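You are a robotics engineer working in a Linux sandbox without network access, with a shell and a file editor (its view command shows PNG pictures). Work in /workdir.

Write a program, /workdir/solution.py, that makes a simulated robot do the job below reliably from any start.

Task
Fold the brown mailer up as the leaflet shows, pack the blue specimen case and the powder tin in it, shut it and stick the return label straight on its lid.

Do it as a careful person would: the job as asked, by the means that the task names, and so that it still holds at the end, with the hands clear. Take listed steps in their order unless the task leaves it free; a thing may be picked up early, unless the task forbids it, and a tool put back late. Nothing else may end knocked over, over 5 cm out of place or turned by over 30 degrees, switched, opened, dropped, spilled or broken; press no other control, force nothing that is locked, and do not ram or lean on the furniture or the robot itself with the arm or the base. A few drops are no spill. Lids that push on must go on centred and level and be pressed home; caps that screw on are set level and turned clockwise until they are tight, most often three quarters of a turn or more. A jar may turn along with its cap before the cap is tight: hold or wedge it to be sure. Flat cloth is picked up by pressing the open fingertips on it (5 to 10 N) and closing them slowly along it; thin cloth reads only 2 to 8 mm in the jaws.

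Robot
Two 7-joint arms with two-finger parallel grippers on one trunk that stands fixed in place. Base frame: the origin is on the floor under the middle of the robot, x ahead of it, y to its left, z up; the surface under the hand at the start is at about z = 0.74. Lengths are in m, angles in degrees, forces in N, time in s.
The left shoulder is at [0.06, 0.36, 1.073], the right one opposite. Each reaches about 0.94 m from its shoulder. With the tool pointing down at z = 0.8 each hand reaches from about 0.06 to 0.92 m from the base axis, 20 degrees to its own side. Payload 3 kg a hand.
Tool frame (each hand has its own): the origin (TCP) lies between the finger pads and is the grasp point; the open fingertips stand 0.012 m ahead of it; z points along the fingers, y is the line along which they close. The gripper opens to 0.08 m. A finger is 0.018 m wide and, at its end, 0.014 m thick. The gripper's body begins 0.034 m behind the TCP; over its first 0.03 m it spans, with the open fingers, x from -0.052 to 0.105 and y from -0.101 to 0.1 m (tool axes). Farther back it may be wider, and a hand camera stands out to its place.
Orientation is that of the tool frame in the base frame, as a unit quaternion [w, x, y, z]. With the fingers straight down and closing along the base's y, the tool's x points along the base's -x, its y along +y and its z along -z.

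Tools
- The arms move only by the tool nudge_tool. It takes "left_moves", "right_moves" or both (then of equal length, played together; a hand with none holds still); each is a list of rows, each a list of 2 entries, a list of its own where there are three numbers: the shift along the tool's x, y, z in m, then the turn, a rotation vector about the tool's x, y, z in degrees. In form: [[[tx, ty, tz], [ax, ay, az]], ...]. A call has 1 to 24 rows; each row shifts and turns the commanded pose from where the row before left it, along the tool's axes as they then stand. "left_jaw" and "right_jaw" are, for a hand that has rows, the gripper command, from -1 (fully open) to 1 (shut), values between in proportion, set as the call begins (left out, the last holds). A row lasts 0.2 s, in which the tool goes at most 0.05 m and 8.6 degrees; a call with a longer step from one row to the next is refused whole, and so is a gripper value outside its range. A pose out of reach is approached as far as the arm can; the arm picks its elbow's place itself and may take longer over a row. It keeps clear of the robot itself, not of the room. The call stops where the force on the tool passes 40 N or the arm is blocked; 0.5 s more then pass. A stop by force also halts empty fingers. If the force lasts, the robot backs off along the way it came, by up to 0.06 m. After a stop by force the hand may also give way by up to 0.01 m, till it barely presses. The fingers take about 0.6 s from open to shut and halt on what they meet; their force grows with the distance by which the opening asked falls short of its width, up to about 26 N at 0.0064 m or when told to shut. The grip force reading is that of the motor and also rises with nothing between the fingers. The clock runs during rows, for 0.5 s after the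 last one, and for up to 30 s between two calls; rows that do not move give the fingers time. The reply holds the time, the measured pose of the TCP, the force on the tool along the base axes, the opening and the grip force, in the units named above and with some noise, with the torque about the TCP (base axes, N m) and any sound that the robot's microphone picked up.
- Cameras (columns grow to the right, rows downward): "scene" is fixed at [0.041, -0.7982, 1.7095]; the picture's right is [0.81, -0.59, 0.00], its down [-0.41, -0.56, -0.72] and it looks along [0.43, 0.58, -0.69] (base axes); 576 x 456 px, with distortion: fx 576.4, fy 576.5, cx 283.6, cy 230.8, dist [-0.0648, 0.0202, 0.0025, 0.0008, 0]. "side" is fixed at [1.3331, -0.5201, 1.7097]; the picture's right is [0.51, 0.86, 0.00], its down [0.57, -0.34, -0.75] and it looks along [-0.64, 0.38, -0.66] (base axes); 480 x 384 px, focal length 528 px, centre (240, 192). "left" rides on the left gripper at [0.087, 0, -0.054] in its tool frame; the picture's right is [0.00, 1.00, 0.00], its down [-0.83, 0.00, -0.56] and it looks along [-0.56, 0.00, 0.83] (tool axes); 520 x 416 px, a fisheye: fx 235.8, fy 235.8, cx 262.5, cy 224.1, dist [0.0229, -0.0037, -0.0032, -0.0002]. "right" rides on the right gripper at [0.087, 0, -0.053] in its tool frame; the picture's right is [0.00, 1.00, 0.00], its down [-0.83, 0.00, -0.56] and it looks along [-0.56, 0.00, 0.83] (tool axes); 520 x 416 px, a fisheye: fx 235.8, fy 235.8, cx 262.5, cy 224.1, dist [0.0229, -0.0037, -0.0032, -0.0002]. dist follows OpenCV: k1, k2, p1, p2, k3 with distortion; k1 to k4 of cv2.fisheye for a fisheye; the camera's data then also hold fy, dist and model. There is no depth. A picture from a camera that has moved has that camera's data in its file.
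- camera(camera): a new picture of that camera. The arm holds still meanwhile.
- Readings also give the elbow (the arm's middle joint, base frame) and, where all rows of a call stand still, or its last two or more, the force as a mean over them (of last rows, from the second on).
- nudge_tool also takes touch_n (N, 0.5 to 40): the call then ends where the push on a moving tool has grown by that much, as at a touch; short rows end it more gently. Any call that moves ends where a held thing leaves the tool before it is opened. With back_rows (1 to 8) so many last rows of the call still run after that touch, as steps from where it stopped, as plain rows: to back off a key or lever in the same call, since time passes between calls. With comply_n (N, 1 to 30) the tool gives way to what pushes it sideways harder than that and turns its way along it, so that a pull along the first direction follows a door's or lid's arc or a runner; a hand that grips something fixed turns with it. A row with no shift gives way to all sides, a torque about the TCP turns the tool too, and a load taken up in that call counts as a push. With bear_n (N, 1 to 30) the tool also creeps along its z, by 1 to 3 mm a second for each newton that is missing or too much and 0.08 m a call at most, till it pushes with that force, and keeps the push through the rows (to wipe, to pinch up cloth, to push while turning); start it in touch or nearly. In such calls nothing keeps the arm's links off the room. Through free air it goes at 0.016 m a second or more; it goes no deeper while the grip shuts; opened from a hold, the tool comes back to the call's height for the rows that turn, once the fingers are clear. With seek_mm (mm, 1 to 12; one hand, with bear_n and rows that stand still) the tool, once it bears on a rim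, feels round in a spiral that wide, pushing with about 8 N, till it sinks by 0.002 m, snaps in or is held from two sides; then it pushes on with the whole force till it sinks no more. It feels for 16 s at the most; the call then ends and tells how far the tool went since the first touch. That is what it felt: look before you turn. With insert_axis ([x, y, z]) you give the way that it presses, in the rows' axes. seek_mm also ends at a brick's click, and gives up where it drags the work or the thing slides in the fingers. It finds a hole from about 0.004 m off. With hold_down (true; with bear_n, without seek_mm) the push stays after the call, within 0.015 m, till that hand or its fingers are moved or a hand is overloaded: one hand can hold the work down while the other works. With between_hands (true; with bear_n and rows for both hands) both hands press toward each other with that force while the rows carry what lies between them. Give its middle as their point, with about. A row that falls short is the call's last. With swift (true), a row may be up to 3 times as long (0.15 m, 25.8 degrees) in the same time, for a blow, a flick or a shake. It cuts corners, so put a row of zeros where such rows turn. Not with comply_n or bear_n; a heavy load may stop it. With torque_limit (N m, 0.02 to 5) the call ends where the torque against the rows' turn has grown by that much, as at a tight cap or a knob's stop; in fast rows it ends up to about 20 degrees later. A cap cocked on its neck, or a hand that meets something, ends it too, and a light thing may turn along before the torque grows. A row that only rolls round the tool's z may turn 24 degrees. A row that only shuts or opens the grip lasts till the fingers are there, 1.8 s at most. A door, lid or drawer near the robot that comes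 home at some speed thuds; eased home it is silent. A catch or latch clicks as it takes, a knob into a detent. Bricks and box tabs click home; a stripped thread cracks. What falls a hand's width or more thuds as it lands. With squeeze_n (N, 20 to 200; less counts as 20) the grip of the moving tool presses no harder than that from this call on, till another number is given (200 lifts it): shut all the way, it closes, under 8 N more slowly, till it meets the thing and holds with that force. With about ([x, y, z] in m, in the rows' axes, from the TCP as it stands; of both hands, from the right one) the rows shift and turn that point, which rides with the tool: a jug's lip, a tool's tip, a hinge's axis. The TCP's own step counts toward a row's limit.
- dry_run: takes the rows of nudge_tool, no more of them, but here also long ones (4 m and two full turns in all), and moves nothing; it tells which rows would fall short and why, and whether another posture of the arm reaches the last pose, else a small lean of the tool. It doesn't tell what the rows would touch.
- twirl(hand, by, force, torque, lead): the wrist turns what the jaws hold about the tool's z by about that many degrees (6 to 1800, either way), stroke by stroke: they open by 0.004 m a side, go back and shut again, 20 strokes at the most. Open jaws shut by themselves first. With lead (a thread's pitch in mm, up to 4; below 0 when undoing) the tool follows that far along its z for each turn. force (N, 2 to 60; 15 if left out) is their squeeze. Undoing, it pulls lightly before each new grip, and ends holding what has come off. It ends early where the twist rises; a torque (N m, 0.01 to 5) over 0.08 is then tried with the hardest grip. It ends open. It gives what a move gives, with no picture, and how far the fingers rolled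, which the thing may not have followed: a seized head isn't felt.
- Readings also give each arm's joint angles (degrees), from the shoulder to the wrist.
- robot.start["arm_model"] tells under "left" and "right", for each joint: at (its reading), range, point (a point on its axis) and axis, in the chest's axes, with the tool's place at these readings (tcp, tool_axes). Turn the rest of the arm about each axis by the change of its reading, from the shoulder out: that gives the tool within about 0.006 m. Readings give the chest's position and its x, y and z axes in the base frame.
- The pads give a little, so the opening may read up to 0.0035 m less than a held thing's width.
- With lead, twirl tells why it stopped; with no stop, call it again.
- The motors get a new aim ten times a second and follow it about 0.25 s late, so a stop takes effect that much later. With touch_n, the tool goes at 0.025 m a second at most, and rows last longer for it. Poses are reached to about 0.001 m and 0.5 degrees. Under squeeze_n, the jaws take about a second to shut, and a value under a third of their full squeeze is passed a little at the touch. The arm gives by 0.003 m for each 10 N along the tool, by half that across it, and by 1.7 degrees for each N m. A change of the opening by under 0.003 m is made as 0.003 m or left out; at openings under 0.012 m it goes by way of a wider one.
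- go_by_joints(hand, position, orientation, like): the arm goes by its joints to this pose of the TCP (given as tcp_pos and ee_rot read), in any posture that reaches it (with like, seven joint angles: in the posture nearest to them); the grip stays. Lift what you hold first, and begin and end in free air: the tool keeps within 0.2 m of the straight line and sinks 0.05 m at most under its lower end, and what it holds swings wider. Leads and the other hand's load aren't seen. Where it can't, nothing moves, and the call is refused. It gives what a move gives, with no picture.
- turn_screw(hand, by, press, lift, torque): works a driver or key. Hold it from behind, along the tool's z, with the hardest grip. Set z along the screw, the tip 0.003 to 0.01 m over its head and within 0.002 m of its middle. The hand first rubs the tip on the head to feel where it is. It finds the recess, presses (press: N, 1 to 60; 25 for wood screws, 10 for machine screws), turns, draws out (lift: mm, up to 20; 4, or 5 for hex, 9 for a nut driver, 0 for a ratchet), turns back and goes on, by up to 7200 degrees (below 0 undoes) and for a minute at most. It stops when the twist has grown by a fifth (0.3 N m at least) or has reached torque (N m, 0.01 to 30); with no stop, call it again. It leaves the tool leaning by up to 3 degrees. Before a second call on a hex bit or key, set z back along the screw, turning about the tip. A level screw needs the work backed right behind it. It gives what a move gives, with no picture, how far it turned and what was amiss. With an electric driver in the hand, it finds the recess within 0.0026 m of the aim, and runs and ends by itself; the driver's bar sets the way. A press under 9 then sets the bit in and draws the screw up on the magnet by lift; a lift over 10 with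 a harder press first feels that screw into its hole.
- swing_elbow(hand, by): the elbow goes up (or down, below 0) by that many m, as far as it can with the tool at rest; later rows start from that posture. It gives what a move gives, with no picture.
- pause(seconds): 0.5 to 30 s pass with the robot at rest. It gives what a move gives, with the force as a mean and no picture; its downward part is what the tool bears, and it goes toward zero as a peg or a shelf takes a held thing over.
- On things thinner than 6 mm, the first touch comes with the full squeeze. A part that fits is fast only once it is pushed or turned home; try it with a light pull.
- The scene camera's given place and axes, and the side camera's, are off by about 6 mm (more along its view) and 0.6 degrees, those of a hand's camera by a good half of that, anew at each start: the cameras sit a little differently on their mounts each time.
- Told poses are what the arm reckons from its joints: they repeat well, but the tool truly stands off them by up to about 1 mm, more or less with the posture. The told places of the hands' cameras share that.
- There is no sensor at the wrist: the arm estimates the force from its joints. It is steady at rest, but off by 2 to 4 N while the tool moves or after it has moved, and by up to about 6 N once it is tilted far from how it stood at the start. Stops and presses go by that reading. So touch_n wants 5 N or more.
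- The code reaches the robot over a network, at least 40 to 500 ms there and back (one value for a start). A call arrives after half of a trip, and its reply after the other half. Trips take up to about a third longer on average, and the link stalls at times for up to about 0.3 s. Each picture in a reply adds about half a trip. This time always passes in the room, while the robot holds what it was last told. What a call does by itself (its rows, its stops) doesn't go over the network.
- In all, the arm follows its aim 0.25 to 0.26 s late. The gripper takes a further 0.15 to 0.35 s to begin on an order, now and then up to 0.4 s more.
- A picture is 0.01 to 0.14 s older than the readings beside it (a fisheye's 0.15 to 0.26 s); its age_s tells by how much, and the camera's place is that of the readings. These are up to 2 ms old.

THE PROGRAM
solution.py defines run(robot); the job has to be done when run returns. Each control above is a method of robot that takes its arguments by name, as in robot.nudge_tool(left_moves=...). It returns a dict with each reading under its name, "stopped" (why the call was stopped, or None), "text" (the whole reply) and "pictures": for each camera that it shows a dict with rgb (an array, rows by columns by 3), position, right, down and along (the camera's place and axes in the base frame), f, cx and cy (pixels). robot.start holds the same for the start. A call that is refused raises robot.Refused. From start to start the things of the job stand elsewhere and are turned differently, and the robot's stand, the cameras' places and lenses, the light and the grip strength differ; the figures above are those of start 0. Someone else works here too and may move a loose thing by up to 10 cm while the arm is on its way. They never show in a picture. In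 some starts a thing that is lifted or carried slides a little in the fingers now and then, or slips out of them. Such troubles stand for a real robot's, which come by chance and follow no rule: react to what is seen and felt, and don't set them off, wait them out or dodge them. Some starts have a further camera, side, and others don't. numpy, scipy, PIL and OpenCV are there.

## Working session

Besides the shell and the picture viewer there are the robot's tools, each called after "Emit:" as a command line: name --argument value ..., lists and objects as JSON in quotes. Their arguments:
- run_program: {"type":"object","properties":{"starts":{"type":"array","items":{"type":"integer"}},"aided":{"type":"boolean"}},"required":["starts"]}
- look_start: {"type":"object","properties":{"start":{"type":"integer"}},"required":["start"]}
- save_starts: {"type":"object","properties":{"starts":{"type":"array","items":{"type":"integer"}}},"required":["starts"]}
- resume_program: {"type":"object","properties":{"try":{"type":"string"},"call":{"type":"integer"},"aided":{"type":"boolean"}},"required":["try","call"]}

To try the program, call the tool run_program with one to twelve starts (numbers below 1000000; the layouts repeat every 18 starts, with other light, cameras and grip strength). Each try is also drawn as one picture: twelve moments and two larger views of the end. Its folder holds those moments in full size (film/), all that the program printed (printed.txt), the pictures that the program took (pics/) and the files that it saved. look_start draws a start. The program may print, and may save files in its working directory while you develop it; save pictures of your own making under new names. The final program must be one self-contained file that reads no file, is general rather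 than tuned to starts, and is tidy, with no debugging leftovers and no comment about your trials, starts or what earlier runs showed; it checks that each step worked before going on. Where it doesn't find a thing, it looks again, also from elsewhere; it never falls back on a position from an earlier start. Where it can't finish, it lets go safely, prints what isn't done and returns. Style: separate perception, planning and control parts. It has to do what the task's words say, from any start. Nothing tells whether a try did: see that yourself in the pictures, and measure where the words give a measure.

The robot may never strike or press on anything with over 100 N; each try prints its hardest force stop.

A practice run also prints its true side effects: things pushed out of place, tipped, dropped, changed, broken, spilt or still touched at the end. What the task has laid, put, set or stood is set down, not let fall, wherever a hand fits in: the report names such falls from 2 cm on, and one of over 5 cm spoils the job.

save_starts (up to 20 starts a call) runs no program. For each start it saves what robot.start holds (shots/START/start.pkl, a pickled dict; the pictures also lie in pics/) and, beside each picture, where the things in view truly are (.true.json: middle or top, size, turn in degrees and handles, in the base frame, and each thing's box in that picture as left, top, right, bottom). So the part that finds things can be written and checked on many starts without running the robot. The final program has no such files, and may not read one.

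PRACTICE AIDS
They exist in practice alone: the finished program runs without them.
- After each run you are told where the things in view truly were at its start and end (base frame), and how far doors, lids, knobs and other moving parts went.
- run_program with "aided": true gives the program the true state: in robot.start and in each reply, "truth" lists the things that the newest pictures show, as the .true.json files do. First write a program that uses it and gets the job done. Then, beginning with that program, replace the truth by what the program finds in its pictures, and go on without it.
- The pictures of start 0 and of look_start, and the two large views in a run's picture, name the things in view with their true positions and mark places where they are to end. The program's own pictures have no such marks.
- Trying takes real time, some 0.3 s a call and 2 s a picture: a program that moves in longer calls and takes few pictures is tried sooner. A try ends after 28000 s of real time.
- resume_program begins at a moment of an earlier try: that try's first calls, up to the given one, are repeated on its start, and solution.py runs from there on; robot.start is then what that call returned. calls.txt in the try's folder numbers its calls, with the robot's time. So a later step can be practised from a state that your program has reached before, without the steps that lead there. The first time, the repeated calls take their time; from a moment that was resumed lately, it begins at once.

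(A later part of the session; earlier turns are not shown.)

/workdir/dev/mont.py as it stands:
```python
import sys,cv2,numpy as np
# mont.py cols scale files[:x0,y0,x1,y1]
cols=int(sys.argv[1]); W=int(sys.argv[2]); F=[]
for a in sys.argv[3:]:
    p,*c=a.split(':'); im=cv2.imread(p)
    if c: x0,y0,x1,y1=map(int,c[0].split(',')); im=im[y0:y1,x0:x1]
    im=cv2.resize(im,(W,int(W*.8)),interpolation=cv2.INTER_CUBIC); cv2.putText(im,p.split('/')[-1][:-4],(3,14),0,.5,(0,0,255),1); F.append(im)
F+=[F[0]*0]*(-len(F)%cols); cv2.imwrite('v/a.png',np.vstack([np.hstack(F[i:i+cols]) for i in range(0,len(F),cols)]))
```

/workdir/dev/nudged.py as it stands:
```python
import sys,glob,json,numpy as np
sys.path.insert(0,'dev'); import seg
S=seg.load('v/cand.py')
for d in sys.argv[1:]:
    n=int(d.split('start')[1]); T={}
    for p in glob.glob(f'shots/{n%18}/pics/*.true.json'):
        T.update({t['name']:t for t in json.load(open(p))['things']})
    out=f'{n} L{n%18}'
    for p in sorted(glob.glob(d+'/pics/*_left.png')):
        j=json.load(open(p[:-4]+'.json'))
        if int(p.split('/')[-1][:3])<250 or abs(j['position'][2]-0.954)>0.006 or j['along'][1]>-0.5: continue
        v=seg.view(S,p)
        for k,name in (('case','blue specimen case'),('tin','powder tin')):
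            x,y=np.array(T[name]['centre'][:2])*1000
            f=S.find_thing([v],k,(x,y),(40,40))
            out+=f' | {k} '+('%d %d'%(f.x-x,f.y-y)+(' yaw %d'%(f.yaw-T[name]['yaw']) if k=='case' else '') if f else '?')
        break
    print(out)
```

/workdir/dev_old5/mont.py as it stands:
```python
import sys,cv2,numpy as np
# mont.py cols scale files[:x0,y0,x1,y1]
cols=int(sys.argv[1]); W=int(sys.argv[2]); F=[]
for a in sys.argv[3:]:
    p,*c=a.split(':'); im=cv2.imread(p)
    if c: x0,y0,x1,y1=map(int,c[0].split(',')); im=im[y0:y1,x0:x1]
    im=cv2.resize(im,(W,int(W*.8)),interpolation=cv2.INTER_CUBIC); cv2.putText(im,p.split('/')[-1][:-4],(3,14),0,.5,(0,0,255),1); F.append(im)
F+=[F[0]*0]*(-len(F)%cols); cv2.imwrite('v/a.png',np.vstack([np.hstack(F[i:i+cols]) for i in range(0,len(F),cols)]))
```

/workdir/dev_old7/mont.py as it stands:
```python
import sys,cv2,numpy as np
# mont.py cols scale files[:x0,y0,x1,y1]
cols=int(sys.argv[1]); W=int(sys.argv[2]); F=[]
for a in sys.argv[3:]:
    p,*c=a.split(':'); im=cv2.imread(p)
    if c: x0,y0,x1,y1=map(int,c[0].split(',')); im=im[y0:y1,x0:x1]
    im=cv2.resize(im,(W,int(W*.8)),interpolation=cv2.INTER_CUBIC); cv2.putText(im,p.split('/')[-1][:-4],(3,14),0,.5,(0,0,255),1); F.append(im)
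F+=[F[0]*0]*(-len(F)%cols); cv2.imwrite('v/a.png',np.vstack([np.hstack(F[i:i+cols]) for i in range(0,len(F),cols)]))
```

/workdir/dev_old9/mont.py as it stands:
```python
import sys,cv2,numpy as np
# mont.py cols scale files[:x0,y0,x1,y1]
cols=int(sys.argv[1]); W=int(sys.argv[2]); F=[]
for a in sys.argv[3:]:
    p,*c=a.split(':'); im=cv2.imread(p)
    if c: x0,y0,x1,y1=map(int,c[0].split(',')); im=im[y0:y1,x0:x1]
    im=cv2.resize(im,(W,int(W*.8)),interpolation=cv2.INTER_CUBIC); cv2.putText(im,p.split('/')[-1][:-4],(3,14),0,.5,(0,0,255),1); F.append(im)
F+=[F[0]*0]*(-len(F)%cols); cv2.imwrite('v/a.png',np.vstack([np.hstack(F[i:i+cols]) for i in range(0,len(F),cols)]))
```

Emit:
run_program --starts '[311,312,313,314,315,316]'

```text
start 311: the program ran to its end; ended at 881 s after 522 calls; force stops 0; side effects: none; picture: runs/069_start311/film.png
truly, at the start (base frame, m): brown mailer middle [0.512, -0.076, 0.741], turned -64.0 degrees; blue specimen case middle [0.513, 0.238, 0.749], turned -57.0 degrees; brown mailer inside top [0.516, -0.074, 0.743], turned -64.0 degrees; powder tin middle [0.636, 0.304, 0.749], turned -111.0 degrees; return label middle [0.549, -0.37, 0.816], turned -94.0 degrees; brown mailer left lid wing middle [0.617, 0.085, 0.741], turned to 0.0 degrees (shut 90.0, open 0.0); label feeder middle [0.592, -0.373, 0.777], turned -94.0 degrees; brown mailer right inner wall middle [0.594, -0.246, 0.741], turned to -0.0 degrees (shut 90.0, open 0.0); brown mailer right wall top middle [0.579, -0.216, 0.741], turned to -0.0 degrees (shut 90.0, open 0.0); brown mailer right back ear middle [0.632, -0.138, 0.741], turned to 0.0 degrees (shut 90.0, open 0.0); brown mailer right outer wall middle [0.564, -0.184, 0.741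], turned to -0.0 degrees (shut 90.0, open 0.0); brown mailer left back ear middle [0.539, 0.056, 0.741], turned to 0.0 degrees (shut 90.0, open 0.0); brown mailer tuck flap middle [0.73, 0.029, 0.741], turned to -0.0 degrees (shut 90.0, open 0.0); brown mailer right lid wing middle [0.704, -0.095, 0.741], turned to 0.0 degrees (shut 90.0, open 0.0); brown mailer lid middle [0.66, -0.005, 0.741], turned to -0.0 degrees (shut 90.0, open 0.0); brown mailer right front ear middle [0.485, -0.208, 0.741], turned to -0.0 degrees (shut 90.0, open 0.0)
truly, at the end (base frame, m): brown mailer middle [0.461, -0.048, 0.741], turned -93.0 degrees; blue specimen case middle [0.47, -0.02, 0.752], turned -3.0 degrees; brown mailer inside top [0.465, -0.048, 0.743], turned -93.0 degrees; powder tin middle [0.464, -0.074, 0.752], turned -113.0 degrees; return label middle [0.46, -0.046, 0.804], turned -93.0 degrees; label feeder middle [0.592, -0.373, 0.777], turned -94.0 degrees; brown mailer left wall top middle [0.466, 0.038, 0.804], turned to 94.2 degrees (shut 90.0, open 0.0); brown mailer right wall top middle [0.457, -0.133, 0.804], turned to 93.6 degrees (shut 90.0, open 0.0); brown mailer left back ear middle [0.494, 0.036, 0.771], turned to 89.5 degrees (shut 90.0, open 0.0); brown mailer right back ear middle [0.485, -0.134, 0.771], turned to 89.5 degrees (shut 90.0, open 0.0); brown mailer left outer wall middle [0.466, 0.041, 0.773], turned to 89.6 degrees (shut 90.0, open 0.0); brown mailer right outer wall middle [0.457, -0.136, 0.773], turned to 89.6 degrees (shut 90.0, open 0.0); brown mailer left inner wall middle [0.466, 0.034, 0.773], turned to 85.1 degrees (shut 90.0, open 0.0); brown mailer left lid wing middle [0.467, 0.026, 0.779], turned to 98.4 degrees (shut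 90.0, open 0.0); brown mailer right inner wall middle [0.457, -0.129, 0.773], turned to 85.8 degrees (shut 90.0, open 0.0); brown mailer right lid wing middle [0.459, -0.119, 0.78], turned to 103.3 degrees (shut 90.0, open 0.0)
truly, parts that move: brown mailer left lid wing turns from 90 (shut) to 0 (open) degrees: 0 at the start, -0.3 to 172 on the way, 98.4 at the end; brown mailer right inner wall turns from 90 (shut) to 0 (open) degrees: -0 at the start, -0 to 109.6 on the way, 85.8 at the end; brown mailer right wall top turns from 90 (shut) to 0 (open) degrees: -0 at the start, -0 to 99.3 on the way, 93.6 at the end; brown mailer right back ear turns from 90 (shut) to 0 (open) degrees: 0 at the start, 0 to 155.5 on the way, 89.5 at the end; brown mailer right outer wall turns from 90 (shut) to 0 (open) degrees: -0 at the start, -3.1 to 90.5 on the way, 89.6 at the end; brown mailer left back ear turns from 90 (shut) to 0 (open) degrees: 0 at the start, -2.3 to 152.6 on the way, 89.5 at the end; brown mailer tuck flap turns from 90 (shut) to 0 (open) degrees: -0 at the start, -0 to 124 on the way, 88.1 at the end; brown mailer right lid wing turns from 90 (shut) to 0 (open) degrees: 0 at the start, 0 to 172 on the way, 103.3 at the end
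The mailer is folded, packed, shut and labelled.

start 312: the program ran to its end; ended at 911 s after 538 calls; force stops 1, the hardest at 40 N; side effects: none; picture: runs/069_start312/film.png
truly, at the start (base frame, m): brown mailer middle [0.563, 0.092, 0.741], turned -93.0 degrees; blue specimen case middle [0.526, 0.421, 0.749], turned -94.0 degrees; brown mailer inside top [0.567, 0.092, 0.743], turned -93.0 degrees; powder tin middle [0.701, 0.422, 0.749], turned -114.0 degrees; return label middle [0.601, -0.215, 0.816], turned -95.0 degrees; brown mailer right front ear middle [0.477, -0.012, 0.741], turned to -0.0 degrees (shut 90.0, open 0.0); brown mailer right wall top middle [0.556, -0.063, 0.741], turned to -0.0 degrees (shut 90.0, open 0.0); brown mailer right outer wall middle [0.558, -0.028, 0.741], turned to -0.0 degrees (shut 90.0, open 0.0); brown mailer right inner wall middle [0.555, -0.097, 0.741], turned to -0.0 degrees (shut 90.0, open 0.0); brown mailer front wall middle [0.481, 0.096, 0.741], turned to 0.0 degrees (shut 90.0, open 0.0); brown mailer right back ear middle [0.64, -0.019, 0.741], turned to 0.0 degrees (shut 90.0, open 0.0); label feeder middle [0.644, -0.219, 0.777], turned -95.0 degrees; brown mailer back wall middle [0.646, 0.088, 0.741], turned to -0.0 degrees (shut 90.0, open 0.0); brown mailer left inner wall middle [0.572, 0.281, 0.741], turned to -0.0 degrees (shut 90.0, open 0.0); brown mailer right lid wing middle [0.723, -0.015, 0.741], turned to 0.0 degrees (shut 90.0, open 0.0); brown mailer left front ear middle [0.487, 0.203, 0.741], turned to -0.0 degrees (shut 90.0, open 0.0)
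truly, at the end (base frame, m): brown mailer middle [0.482, 0.124, 0.741], turned -92.0 degrees; brown mailer inside top [0.486, 0.124, 0.743], turned -92.0 degrees; powder tin middle [0.485, 0.097, 0.752], turned -116.0 degrees; return label middle [0.48, 0.126, 0.804], turned -92.0 degrees; label feeder middle [0.644, -0.219, 0.777], turned -95.0 degrees; brown mailer left wall top middle [0.484, 0.209, 0.804], turned to 94.1 degrees (shut 90.0, open 0.0); brown mailer right wall top middle [0.479, 0.039, 0.804], turned to 92.8 degrees (shut 90.0, open 0.0); brown mailer left back ear middle [0.512, 0.208, 0.771], turned to 89.5 degrees (shut 90.0, open 0.0); brown mailer right back ear middle [0.507, 0.038, 0.771], turned to 89.5 degrees (shut 90.0, open 0.0); brown mailer left outer wall middle [0.484, 0.212, 0.773], turned to 89.6 degrees (shut 90.0, open 0.0); brown mailer right outer wall middle [0.479, 0.035, 0.773], turned to 89.6 degrees (shut 90.0, open 0.0); brown mailer left inner wall middle [0.484, 0.205, 0.773], turned to 85.3 degrees (shut 90.0, open 0.0); brown mailer left lid wing middle [0.485, 0.197, 0.779], turned to 98.5 degrees (shut 90.0, open 0.0); brown mailer right inner wall middle [0.479, 0.042, 0.774], turned to 86.5 degrees (shut 90.0, open 0.0); brown mailer right lid wing middle [0.481, 0.052, 0.78], turned to 103.3 degrees (shut 90.0, open 0.0); brown mailer left front ear middle [0.455, 0.21, 0.772], turned to 89.4 degrees (shut 90.0, open 0.0)
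truly, parts that move: brown mailer right front ear turns from 90 (shut) to 0 (open) degrees: -0 at the start, -3.6 to 148.3 on the way, 89.4 at the end; brown mailer right wall top turns from 90 (shut) to 0 (open) degrees: -0 at the start, -0 to 99.4 on the way, 92.8 at the end; brown mailer right outer wall turns from 90 (shut) to 0 (open) degrees: -0 at the start, -2.7 to 90.4 on the way, 89.6 at the end; brown mailer right inner wall turns from 90 (shut) to 0 (open) degrees: -0 at the start, -0 to 109.3 on the way, 86.5 at the end; brown mailer front wall turns from 90 (shut) to 0 (open) degrees: 0 at the start, -48.2 to 137.5 on the way, 89.3 at the end; brown mailer right back ear turns from 90 (shut) to 0 (open) degrees: 0 at the start, 0 to 156.3 on the way, 89.5 at the end; brown mailer back wall turns from 90 (shut) to 0 (open) degrees: -0 at the start, -0 to 130.1 on the way, 91.1 at the end; brown mailer left inner wall turns from 90 (shut) to 0 (open) degrees: -0 at the start, -0 to 109.7 on the way, 85.3 at the end
Trouble: the left hand was stopped in row 1 (left hand): the force on the tool passed its limit at 40 N (the readings are from after the stop); the commanded pose is now the measured one.
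The mailer is folded, packed, shut and labelled.

start 313: the program ran to its end; ended at 1047 s after 523 calls; force stops 0; side effects: none; picture: runs/069_start313/film.png
truly, at the start (base frame, m): brown mailer middle [0.57, -0.049, 0.741], turned -91.0 degrees; blue specimen case middle [0.552, 0.262, 0.749], turned -121.0 degrees; brown mailer inside top [0.574, -0.049, 0.743], turned -91.0 degrees; powder tin middle [0.689, 0.281, 0.749], turned -68.0 degrees; return label middle [0.618, -0.381, 0.816], turned -107.0 degrees; brown mailer right front ear middle [0.487, -0.155, 0.741], turned to -0.0 degrees (shut 90.0, open 0.0); brown mailer right wall top middle [0.567, -0.204, 0.741], turned to -0.0 degrees (shut 90.0, open 0.0); brown mailer right outer wall middle [0.568, -0.169, 0.741], turned to -0.0 degrees (shut 90.0, open 0.0); brown mailer right inner wall middle [0.566, -0.238, 0.741], turned to -0.0 degrees (shut 90.0, open 0.0); brown mailer front wall middle [0.488, -0.047, 0.741], turned to 0.0 degrees (shut 90.0, open 0.0); brown mailer right back ear middle [0.65, -0.158, 0.741], turned to 0.0 degrees (shut 90.0, open 0.0); brown mailer left inner wall middle [0.574, 0.14, 0.741], turned to -0.0 degrees (shut 90.0, open 0.0); brown mailer back wall middle [0.653, -0.051, 0.741], turned to -0.0 degrees (shut 90.0, open 0.0); brown mailer left wall top middle [0.574, 0.106, 0.741], turned to -0.0 degrees (shut 90.0, open 0.0); label feeder middle [0.659, -0.394, 0.777], turned -107.0 degrees; brown mailer left front ear middle [0.491, 0.06, 0.741], turned to -0.0 degrees (shut 90.0, open 0.0)
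truly, at the end (base frame, m): brown mailer middle [0.476, -0.036, 0.741], turned -94.0 degrees; blue specimen case middle [0.486, -0.011, 0.752], turned -3.0 degrees; brown mailer inside top [0.48, -0.036, 0.743], turned -94.0 degrees; powder tin middle [0.476, -0.063, 0.752], turned -70.0 degrees; return label middle [0.474, -0.035, 0.804], turned -94.0 degrees; label feeder middle [0.659, -0.394, 0.777], turned -107.0 degrees; brown mailer left wall top middle [0.482, 0.049, 0.804], turned to 94.1 degrees (shut 90.0, open 0.0); brown mailer right wall top middle [0.47, -0.121, 0.804], turned to 90.5 degrees (shut 90.0, open 0.0); brown mailer left back ear middle [0.51, 0.047, 0.771], turned to 89.5 degrees (shut 90.0, open 0.0); brown mailer right back ear middle [0.498, -0.123, 0.771], turned to 89.5 degrees (shut 90.0, open 0.0); brown mailer left outer wall middle [0.482, 0.052, 0.773], turned to 89.6 degrees (shut 90.0, open 0.0); brown mailer right outer wall middle [0.469, -0.124, 0.773], turned to 89.6 degrees (shut 90.0, open 0.0); brown mailer left inner wall middle [0.482, 0.045, 0.773], turned to 85.2 degrees (shut 90.0, open 0.0); brown mailer left lid wing middle [0.483, 0.037, 0.779], turned to 99.4 degrees (shut 90.0, open 0.0); brown mailer right inner wall middle [0.47, -0.117, 0.774], turned to 88.8 degrees (shut 90.0, open 0.0); brown mailer right lid wing middle [0.472, -0.108, 0.78], turned to 103.3 degrees (shut 90.0, open 0.0)
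truly, parts that move: brown mailer right front ear turns from 90 (shut) to 0 (open) degrees: -0 at the start, -2.7 to 151.2 on the way, 89.4 at the end; brown mailer right wall top turns from 90 (shut) to 0 (open) degrees: -0 at the start, -0 to 96.6 on the way, 90.5 at the end; brown mailer right outer wall turns from 90 (shut) to 0 (open) degrees: -0 at the start, -3.5 to 90.4 on the way, 89.6 at the end; brown mailer right inner wall turns from 90 (shut) to 0 (open) degrees: -0 at the start, -0 to 110.4 on the way, 88.8 at the end; brown mailer front wall turns from 90 (shut) to 0 (open) degrees: 0 at the start, -48.3 to 136.7 on the way, 89.3 at the end; brown mailer right back ear turns from 90 (shut) to 0 (open) degrees: 0 at the start, 0 to 155.9 on the way, 89.5 at the end; brown mailer left inner wall turns from 90 (shut) to 0 (open) degrees: -0 at the start, -0 to 109.7 on the way, 85.2 at the end; brown mailer back wall turns from 90 (shut) to 0 (open) degrees: -0 at the start, -0 to 130.7 on the way, 91.1 at the end
The mailer is folded, packed, shut and labelled.

start 314: the program ran to its end; ended at 969 s after 536 calls; force stops 0; side effects: none; picture: runs/069_start314/film.png
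truly, at the start (base frame, m): brown mailer middle [0.52, -0.008, 0.741], turned -63.0 degrees; blue specimen case middle [0.501, 0.318, 0.749], turned -71.0 degrees; brown mailer inside top [0.523, -0.006, 0.743], turned -63.0 degrees; powder tin middle [0.635, 0.35, 0.749], turned -67.0 degrees; return label middle [0.554, -0.314, 0.816], turned -121.0 degrees; brown mailer left lid wing middle [0.621, 0.156, 0.741], turned to 0.0 degrees (shut 90.0, open 0.0); brown mailer left back ear middle [0.544, 0.125, 0.741], turned to 0.0 degrees (shut 90.0, open 0.0); label feeder middle [0.591, -0.336, 0.777], turned -121.0 degrees; brown mailer right inner wall middle [0.605, -0.176, 0.741], turned to -0.0 degrees (shut 90.0, open 0.0); brown mailer right wall top middle [0.59, -0.146, 0.741], turned to -0.0 degrees (shut 90.0, open 0.0); brown mailer left inner wall middle [0.434, 0.16, 0.741], turned to -0.0 degrees (shut 90.0, open 0.0); brown mailer right outer wall middle [0.574, -0.115, 0.741], turned to -0.0 degrees (shut 90.0, open 0.0); brown mailer left wall top middle [0.45, 0.13, 0.741], turned to -0.0 degrees (shut 90.0, open 0.0); brown mailer left outer wall middle [0.465, 0.099, 0.741], turned to -0.0 degrees (shut 90.0, open 0.0); brown mailer right back ear middle [0.641, -0.067, 0.741], turned to 0.0 degrees (shut 90.0, open 0.0); brown mailer lid middle [0.666, 0.066, 0.741], turned to -0.0 degrees (shut 90.0, open 0.0)
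truly, at the end (base frame, m): brown mailer middle [0.461, 0.027, 0.741], turned -93.0 degrees; blue specimen case middle [0.469, 0.054, 0.752], turned -3.0 degrees; brown mailer inside top [0.465, 0.027, 0.743], turned -93.0 degrees; powder tin middle [0.464, 0.001, 0.752], turned -70.0 degrees; return label middle [0.461, 0.029, 0.804], turned -94.0 degrees; label feeder middle [0.591, -0.336, 0.777], turned -121.0 degrees; brown mailer left wall top middle [0.466, 0.112, 0.804], turned to 91.9 degrees (shut 90.0, open 0.0); brown mailer right wall top middle [0.457, -0.058, 0.804], turned to 91.4 degrees (shut 90.0, open 0.0); brown mailer right back ear middle [0.485, -0.06, 0.771], turned to 89.5 degrees (shut 90.0, open 0.0); brown mailer left back ear middle [0.494, 0.11, 0.771], turned to 89.5 degrees (shut 90.0, open 0.0); brown mailer left outer wall middle [0.466, 0.115, 0.773], turned to 89.6 degrees (shut 90.0, open 0.0); brown mailer right outer wall middle [0.456, -0.061, 0.773], turned to 89.6 degrees (shut 90.0, open 0.0); brown mailer left inner wall middle [0.466, 0.108, 0.774], turned to 87.4 degrees (shut 90.0, open 0.0); brown mailer left lid wing middle [0.467, 0.1, 0.779], turned to 98.7 degrees (shut 90.0, open 0.0); brown mailer right inner wall middle [0.457, -0.054, 0.774], turned to 88.0 degrees (shut 90.0, open 0.0); brown mailer right lid wing middle [0.459, -0.045, 0.78], turned to 103.3 degrees (shut 90.0, open 0.0)
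truly, parts that move: brown mailer left lid wing turns from 90 (shut) to 0 (open) degrees: 0 at the start, -0.3 to 172 on the way, 98.7 at the end; brown mailer left back ear turns from 90 (shut) to 0 (open) degrees: 0 at the start, -2.3 to 156.4 on the way, 89.5 at the end; brown mailer right inner wall turns from 90 (shut) to 0 (open) degrees: -0 at the start, -0 to 110 on the way, 88 at the end; brown mailer right wall top turns from 90 (shut) to 0 (open) degrees: -0 at the start, -0 to 99.2 on the way, 91.4 at the end; brown mailer left inner wall turns from 90 (shut) to 0 (open) degrees: -0 at the start, -0 to 110.1 on the way, 87.4 at the end; brown mailer right outer wall turns from 90 (shut) to 0 (open) degrees: -0 at the start, -3.3 to 90.5 on the way, 89.6 at the end; brown mailer left wall top turns from 90 (shut) to 0 (open) degrees: -0 at the start, -0.4 to 99.5 on the way, 91.9 at the end; brown mailer left outer wall turns from 90 (shut) to 0 (open) degrees: -0 at the start, -3 to 90.4 on the way, 89.6 at the end
The mailer is folded, packed, shut and labelled.

start 315: the program ran to its end; ended at 953 s after 532 calls; force stops 1, the hardest at 40 N; side effects: none; picture: runs/069_start315/film.png
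truly, at the start (base frame, m): brown mailer middle [0.563, 0.151, 0.741], turned -118.0 degrees; blue specimen case middle [0.544, 0.389, 0.749], turned -95.0 degrees; brown mailer inside top [0.567, 0.149, 0.743], turned -118.0 degrees; powder tin middle [0.702, 0.395, 0.749], turned -60.0 degrees; return label middle [0.624, -0.185, 0.816], turned -120.0 degrees; brown mailer right inner wall middle [0.474, -0.015, 0.741], turned to -0.0 degrees (shut 90.0, open 0.0); brown mailer right wall top middle [0.49, 0.015, 0.741], turned to -0.0 degrees (shut 90.0, open 0.0); brown mailer right outer wall middle [0.506, 0.045, 0.741], turned to -0.0 degrees (shut 90.0, open 0.0); brown mailer right back ear middle [0.584, 0.017, 0.741], turned to 0.0 degrees (shut 90.0, open 0.0); brown mailer right front ear middle [0.44, 0.095, 0.741], turned to -0.0 degrees (shut 90.0, open 0.0); brown mailer right lid wing middle [0.66, -0.015, 0.741], turned to 0.0 degrees (shut 90.0, open 0.0); label feeder middle [0.662, -0.206, 0.777], turned -120.0 degrees; brown mailer back wall middle [0.636, 0.111, 0.741], turned to -0.0 degrees (shut 90.0, open 0.0); brown mailer front wall middle [0.49, 0.19, 0.741], turned to 0.0 degrees (shut 90.0, open 0.0); brown mailer lid middle [0.708, 0.073, 0.741], turned to -0.0 degrees (shut 90.0, open 0.0); brown mailer left front ear middle [0.543, 0.284, 0.741], turned to -0.0 degrees (shut 90.0, open 0.0)
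truly, at the end (base frame, m): brown mailer middle [0.476, 0.125, 0.741], turned -91.0 degrees; blue specimen case middle [0.481, 0.152, 0.752], turned 0.0 degrees; brown mailer inside top [0.48, 0.125, 0.743], turned -91.0 degrees; powder tin middle [0.478, 0.099, 0.752], turned -60.0 degrees; return label middle [0.474, 0.127, 0.804], turned -92.0 degrees; label feeder middle [0.662, -0.206, 0.777], turned -120.0 degrees; brown mailer left wall top middle [0.478, 0.21, 0.804], turned to 94.3 degrees (shut 90.0, open 0.0); brown mailer right wall top middle [0.473, 0.04, 0.804], turned to 93.4 degrees (shut 90.0, open 0.0); brown mailer left back ear middle [0.506, 0.209, 0.771], turned to 89.5 degrees (shut 90.0, open 0.0); brown mailer right back ear middle [0.502, 0.039, 0.771], turned to 89.5 degrees (shut 90.0, open 0.0); brown mailer left outer wall middle [0.478, 0.214, 0.773], turned to 89.6 degrees (shut 90.0, open 0.0); brown mailer right outer wall middle [0.473, 0.037, 0.773], turned to 89.6 degrees (shut 90.0, open 0.0); brown mailer left inner wall middle [0.478, 0.206, 0.773], turned to 85.0 degrees (shut 90.0, open 0.0); brown mailer left lid wing middle [0.479, 0.198, 0.779], turned to 98.8 degrees (shut 90.0, open 0.0); brown mailer right inner wall middle [0.474, 0.044, 0.773], turned to 85.9 degrees (shut 90.0, open 0.0); brown mailer right lid wing middle [0.475, 0.053, 0.78], turned to 103.2 degrees (shut 90.0, open 0.0)
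truly, parts that move: brown mailer right inner wall turns from 90 (shut) to 0 (open) degrees: -0 at the start, -0 to 109.4 on the way, 85.9 at the end; brown mailer right wall top turns from 90 (shut) to 0 (open) degrees: -0 at the start, -0 to 97.3 on the way, 93.4 at the end; brown mailer right outer wall turns from 90 (shut) to 0 (open) degrees: -0 at the start, -2.9 to 90.5 on the way, 89.6 at the end; brown mailer right back ear turns from 90 (shut) to 0 (open) degrees: 0 at the start, 0 to 153.9 on the way, 89.5 at the end; brown mailer right front ear turns from 90 (shut) to 0 (open) degrees: -0 at the start, -1.5 to 153.1 on the way, 89.4 at the end; brown mailer right lid wing turns from 90 (shut) to 0 (open) degrees: 0 at the start, 0 to 172 on the way, 103.2 at the end; brown mailer back wall turns from 90 (shut) to 0 (open) degrees: -0 at the start, -0 to 131.1 on the way, 91.2 at the end; brown mailer front wall turns from 90 (shut) to 0 (open) degrees: 0 at the start, -49.4 to 135.6 on the way, 89.2 at the end
The mailer is folded, packed, shut and labelled.

start 316: the program ran to its end; ended at 1057 s after 523 calls; force stops 0; side effects: none; picture: runs/069_start316/film.png
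truly, at the start (base frame, m): brown mailer middle [0.542, -0.048, 0.741], turned -106.0 degrees; blue specimen case middle [0.508, 0.288, 0.749], turned -77.0 degrees; brown mailer inside top [0.546, -0.049, 0.743], turned -106.0 degrees; powder tin middle [0.656, 0.321, 0.749], turned -121.0 degrees; return label middle [0.528, -0.351, 0.816], turned -82.0 degrees; label feeder middle [0.57, -0.344, 0.777], turned -82.0 degrees; brown mailer right back ear middle [0.592, -0.174, 0.741], turned to 0.0 degrees (shut 90.0, open 0.0); brown mailer right inner wall middle [0.491, -0.23, 0.741], turned to -0.0 degrees (shut 90.0, open 0.0); brown mailer right wall top middle [0.5, -0.197, 0.741], turned to -0.0 degrees (shut 90.0, open 0.0); brown mailer right outer wall middle [0.51, -0.164, 0.741], turned to -0.0 degrees (shut 90.0, open 0.0); brown mailer right lid wing middle [0.673, -0.189, 0.741], turned to 0.0 degrees (shut 90.0, open 0.0); brown mailer left inner wall middle [0.593, 0.134, 0.741], turned to -0.0 degrees (shut 90.0, open 0.0); brown mailer right front ear middle [0.435, -0.13, 0.741], turned to -0.0 degrees (shut 90.0, open 0.0); brown mailer left wall top middle [0.584, 0.101, 0.741], turned to -0.0 degrees (shut 90.0, open 0.0); brown mailer back wall middle [0.622, -0.071, 0.741], turned to -0.0 degrees (shut 90.0, open 0.0); brown mailer lid middle [0.701, -0.092, 0.741], turned to -0.0 degrees (shut 90.0, open 0.0)
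truly, at the end (base frame, m): brown mailer middle [0.453, -0.015, 0.741], turned -93.0 degrees; blue specimen case middle [0.461, 0.011, 0.752], turned -3.0 degrees; brown mailer inside top [0.457, -0.016, 0.743], turned -93.0 degrees; return label middle [0.452, -0.013, 0.804], turned -94.0 degrees; label feeder middle [0.57, -0.344, 0.777], turned -82.0 degrees; brown mailer left wall top middle [0.458, 0.07, 0.804], turned to 94.3 degrees (shut 90.0, open 0.0); brown mailer right wall top middle [0.448, -0.1, 0.804], turned to 90.8 degrees (shut 90.0, open 0.0); brown mailer left back ear middle [0.486, 0.068, 0.771], turned to 89.5 degrees (shut 90.0, open 0.0); brown mailer right back ear middle [0.476, -0.102, 0.771], turned to 89.5 degrees (shut 90.0, open 0.0); brown mailer left outer wall middle [0.458, 0.073, 0.773], turned to 89.6 degrees (shut 90.0, open 0.0); brown mailer right outer wall middle [0.448, -0.104, 0.773], turned to 89.6 degrees (shut 90.0, open 0.0); brown mailer left inner wall middle [0.458, 0.066, 0.773], turned to 85.0 degrees (shut 90.0, open 0.0); brown mailer right inner wall middle [0.448, -0.097, 0.774], turned to 88.5 degrees (shut 90.0, open 0.0); brown mailer right lid wing middle [0.45, -0.087, 0.78], turned to 103.3 degrees (shut 90.0, open 0.0); brown mailer left front ear middle [0.429, 0.071, 0.772], turned to 89.4 degrees (shut 90.0, open 0.0); brown mailer right front ear middle [0.419, -0.099, 0.772], turned to 89.4 degrees (shut 90.0, open 0.0)
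truly, parts that move: brown mailer right back ear turns from 90 (shut) to 0 (open) degrees: 0 at the start, 0 to 156.7 on the way, 89.5 at the end; brown mailer right inner wall turns from 90 (shut) to 0 (open) degrees: -0 at the start, -0 to 110 on the way, 88.5 at the end; brown mailer right wall top turns from 90 (shut) to 0 (open) degrees: -0 at the start, -0 to 99.5 on the way, 90.8 at the end; brown mailer right outer wall turns from 90 (shut) to 0 (open) degrees: -0 at the start, -3.7 to 90.4 on the way, 89.6 at the end; brown mailer right lid wing turns from 90 (shut) to 0 (open) degrees: 0 at the start, 0 to 172 on the way, 103.3 at the end; brown mailer left inner wall turns from 90 (shut) to 0 (open) degrees: -0 at the start, -0 to 110.1 on the way, 85 at the end; brown mailer right front ear turns from 90 (shut) to 0 (open) degrees: -0 at the start, -2.7 to 149.7 on the way, 89.4 at the end; brown mailer left wall top turns from 90 (shut) to 0 (open) degrees: -0 at the start, -0.4 to 98.9 on the way, 94.3 at the end
The mailer is folded, packed, shut and labelled.
```

```bash
cd /workdir; cmp solution.py runs/069_start316/solution.py && cmp solution.py runs/067_start300/solution.py && echo same file; F=""; for d in runs/069_*; do P=($(ls $d/pics/*.png)); n=${#P[@]}; F="$F ${P[$((n-9))]} ${P[$((n-1))]}"; done; python3 dev/mont.py 4 440 $F; echo $F; python3 dev/nudged.py runs/069_start*; for s in 311 312 314 315; do ls runs/069_start$s/pics/*.png | xargs -n1 basename | sed 's/.png//;s/_left/L/;s/_right/R/' | tr '\n' ' '; echo; done
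```

```text
same file
runs/069_start311/pics/398_left.png runs/069_start311/pics/575_right.png runs/069_start312/pics/415_left.png runs/069_start312/pics/592_right.png runs/069_start313/pics/401_left.png runs/069_start313/pics/578_right.png runs/069_start314/pics/413_left.png runs/069_start314/pics/590_right.png runs/069_start315/pics/409_left.png runs/069_start315/pics/585_right.png runs/069_start316/pics/399_left.png runs/069_start316/pics/577_right.png
311 L5 | case -2 4 yaw 0 | tin -4 2
312 L6 | case -5 1 yaw 1 | tin 3 2
313 L7 | case -1 -1 yaw 0 | tin 3 -3
314 L8 | case -2 1 yaw 0 | tin -6 -1
315 L9 | case 2 1 yaw 0 | tin 9 0
316 L10 | case -4 4 yaw 0 | tin -6 3
000L 000R 000_scene 000_side 002L 004R 009R 013R 016R 020R 024L 028L 031L 035L 041L 056L 079L 100L 119L 142L 148R 176R 181L 209L 214L 237R 242R 251L 281R 287R 324L 329L 333L 344L 350L 353L 365L 398L 409R 425L 430R 434R 444L 451L 466R 575R 
000L 000R 000_scene 000_side 002L 004R 009R 013R 016R 020R 024L 028L 031L 035L 041L 063L 070R 076L 099L 119L 138L 160L 166R 194R 199L 226L 232L 255R 260R 269L 299R 305R 342L 347L 350L 362L 367L 371L 382L 415L 427R 442L 447R 451R 460L 468L 482R 592R 
000L 000R 000_scene 000_side 002L 004R 009R 013R 016R 020R 024L 028L 031L 035L 041L 056L 079L 100L 119L 142L 148R 176R 181L 209L 214L 237R 242R 251L 297R 303R 340L 345L 349L 360L 365L 369L 380L 413L 425R 440L 445R 449R 458L 466L 480R 590R 
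000L 000R 000_scene 000_side 002L 004R 009R 013R 016R 020R 024L 028L 031L 035L 041L 055L 070L 093L 113L 132L 154L 160R 187R 193L 220L 225L 248R 254R 262L 293R 298R 336L 341L 344L 356L 361L 364L 376L 409L 420R 435L 440R 444R 454L 461L 476R 585R 
```

View /workdir/v/a.png

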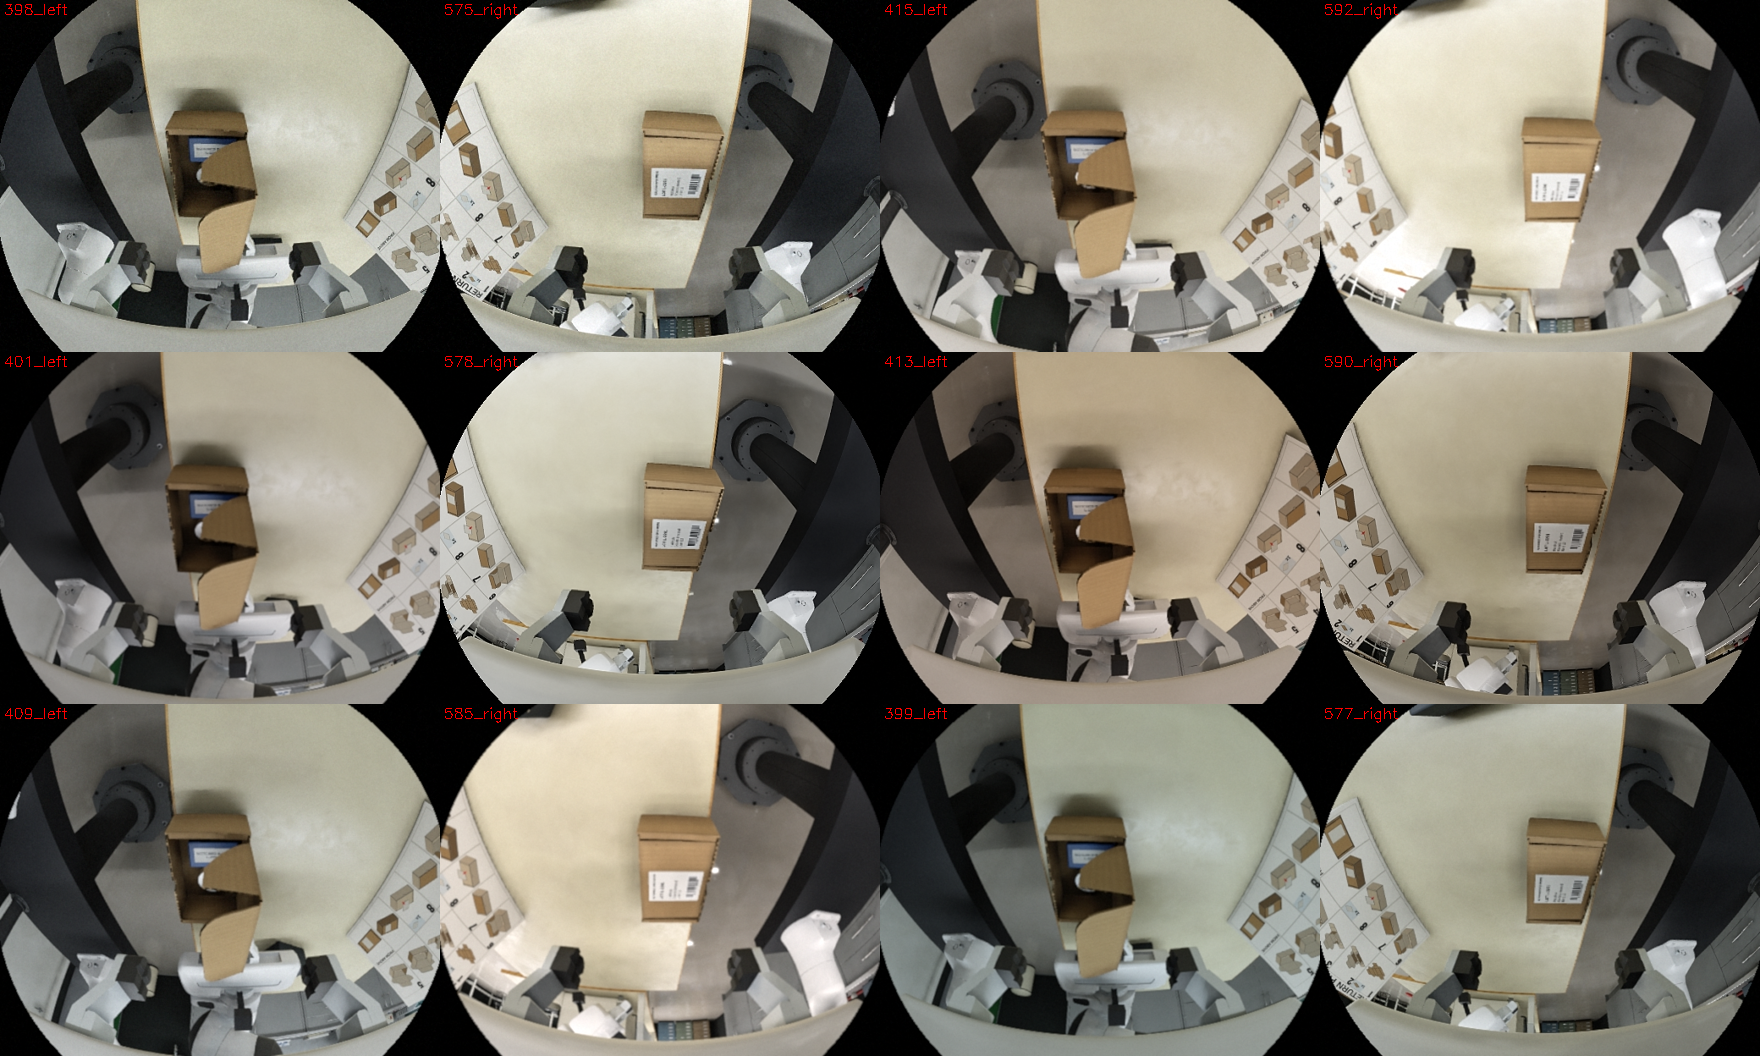

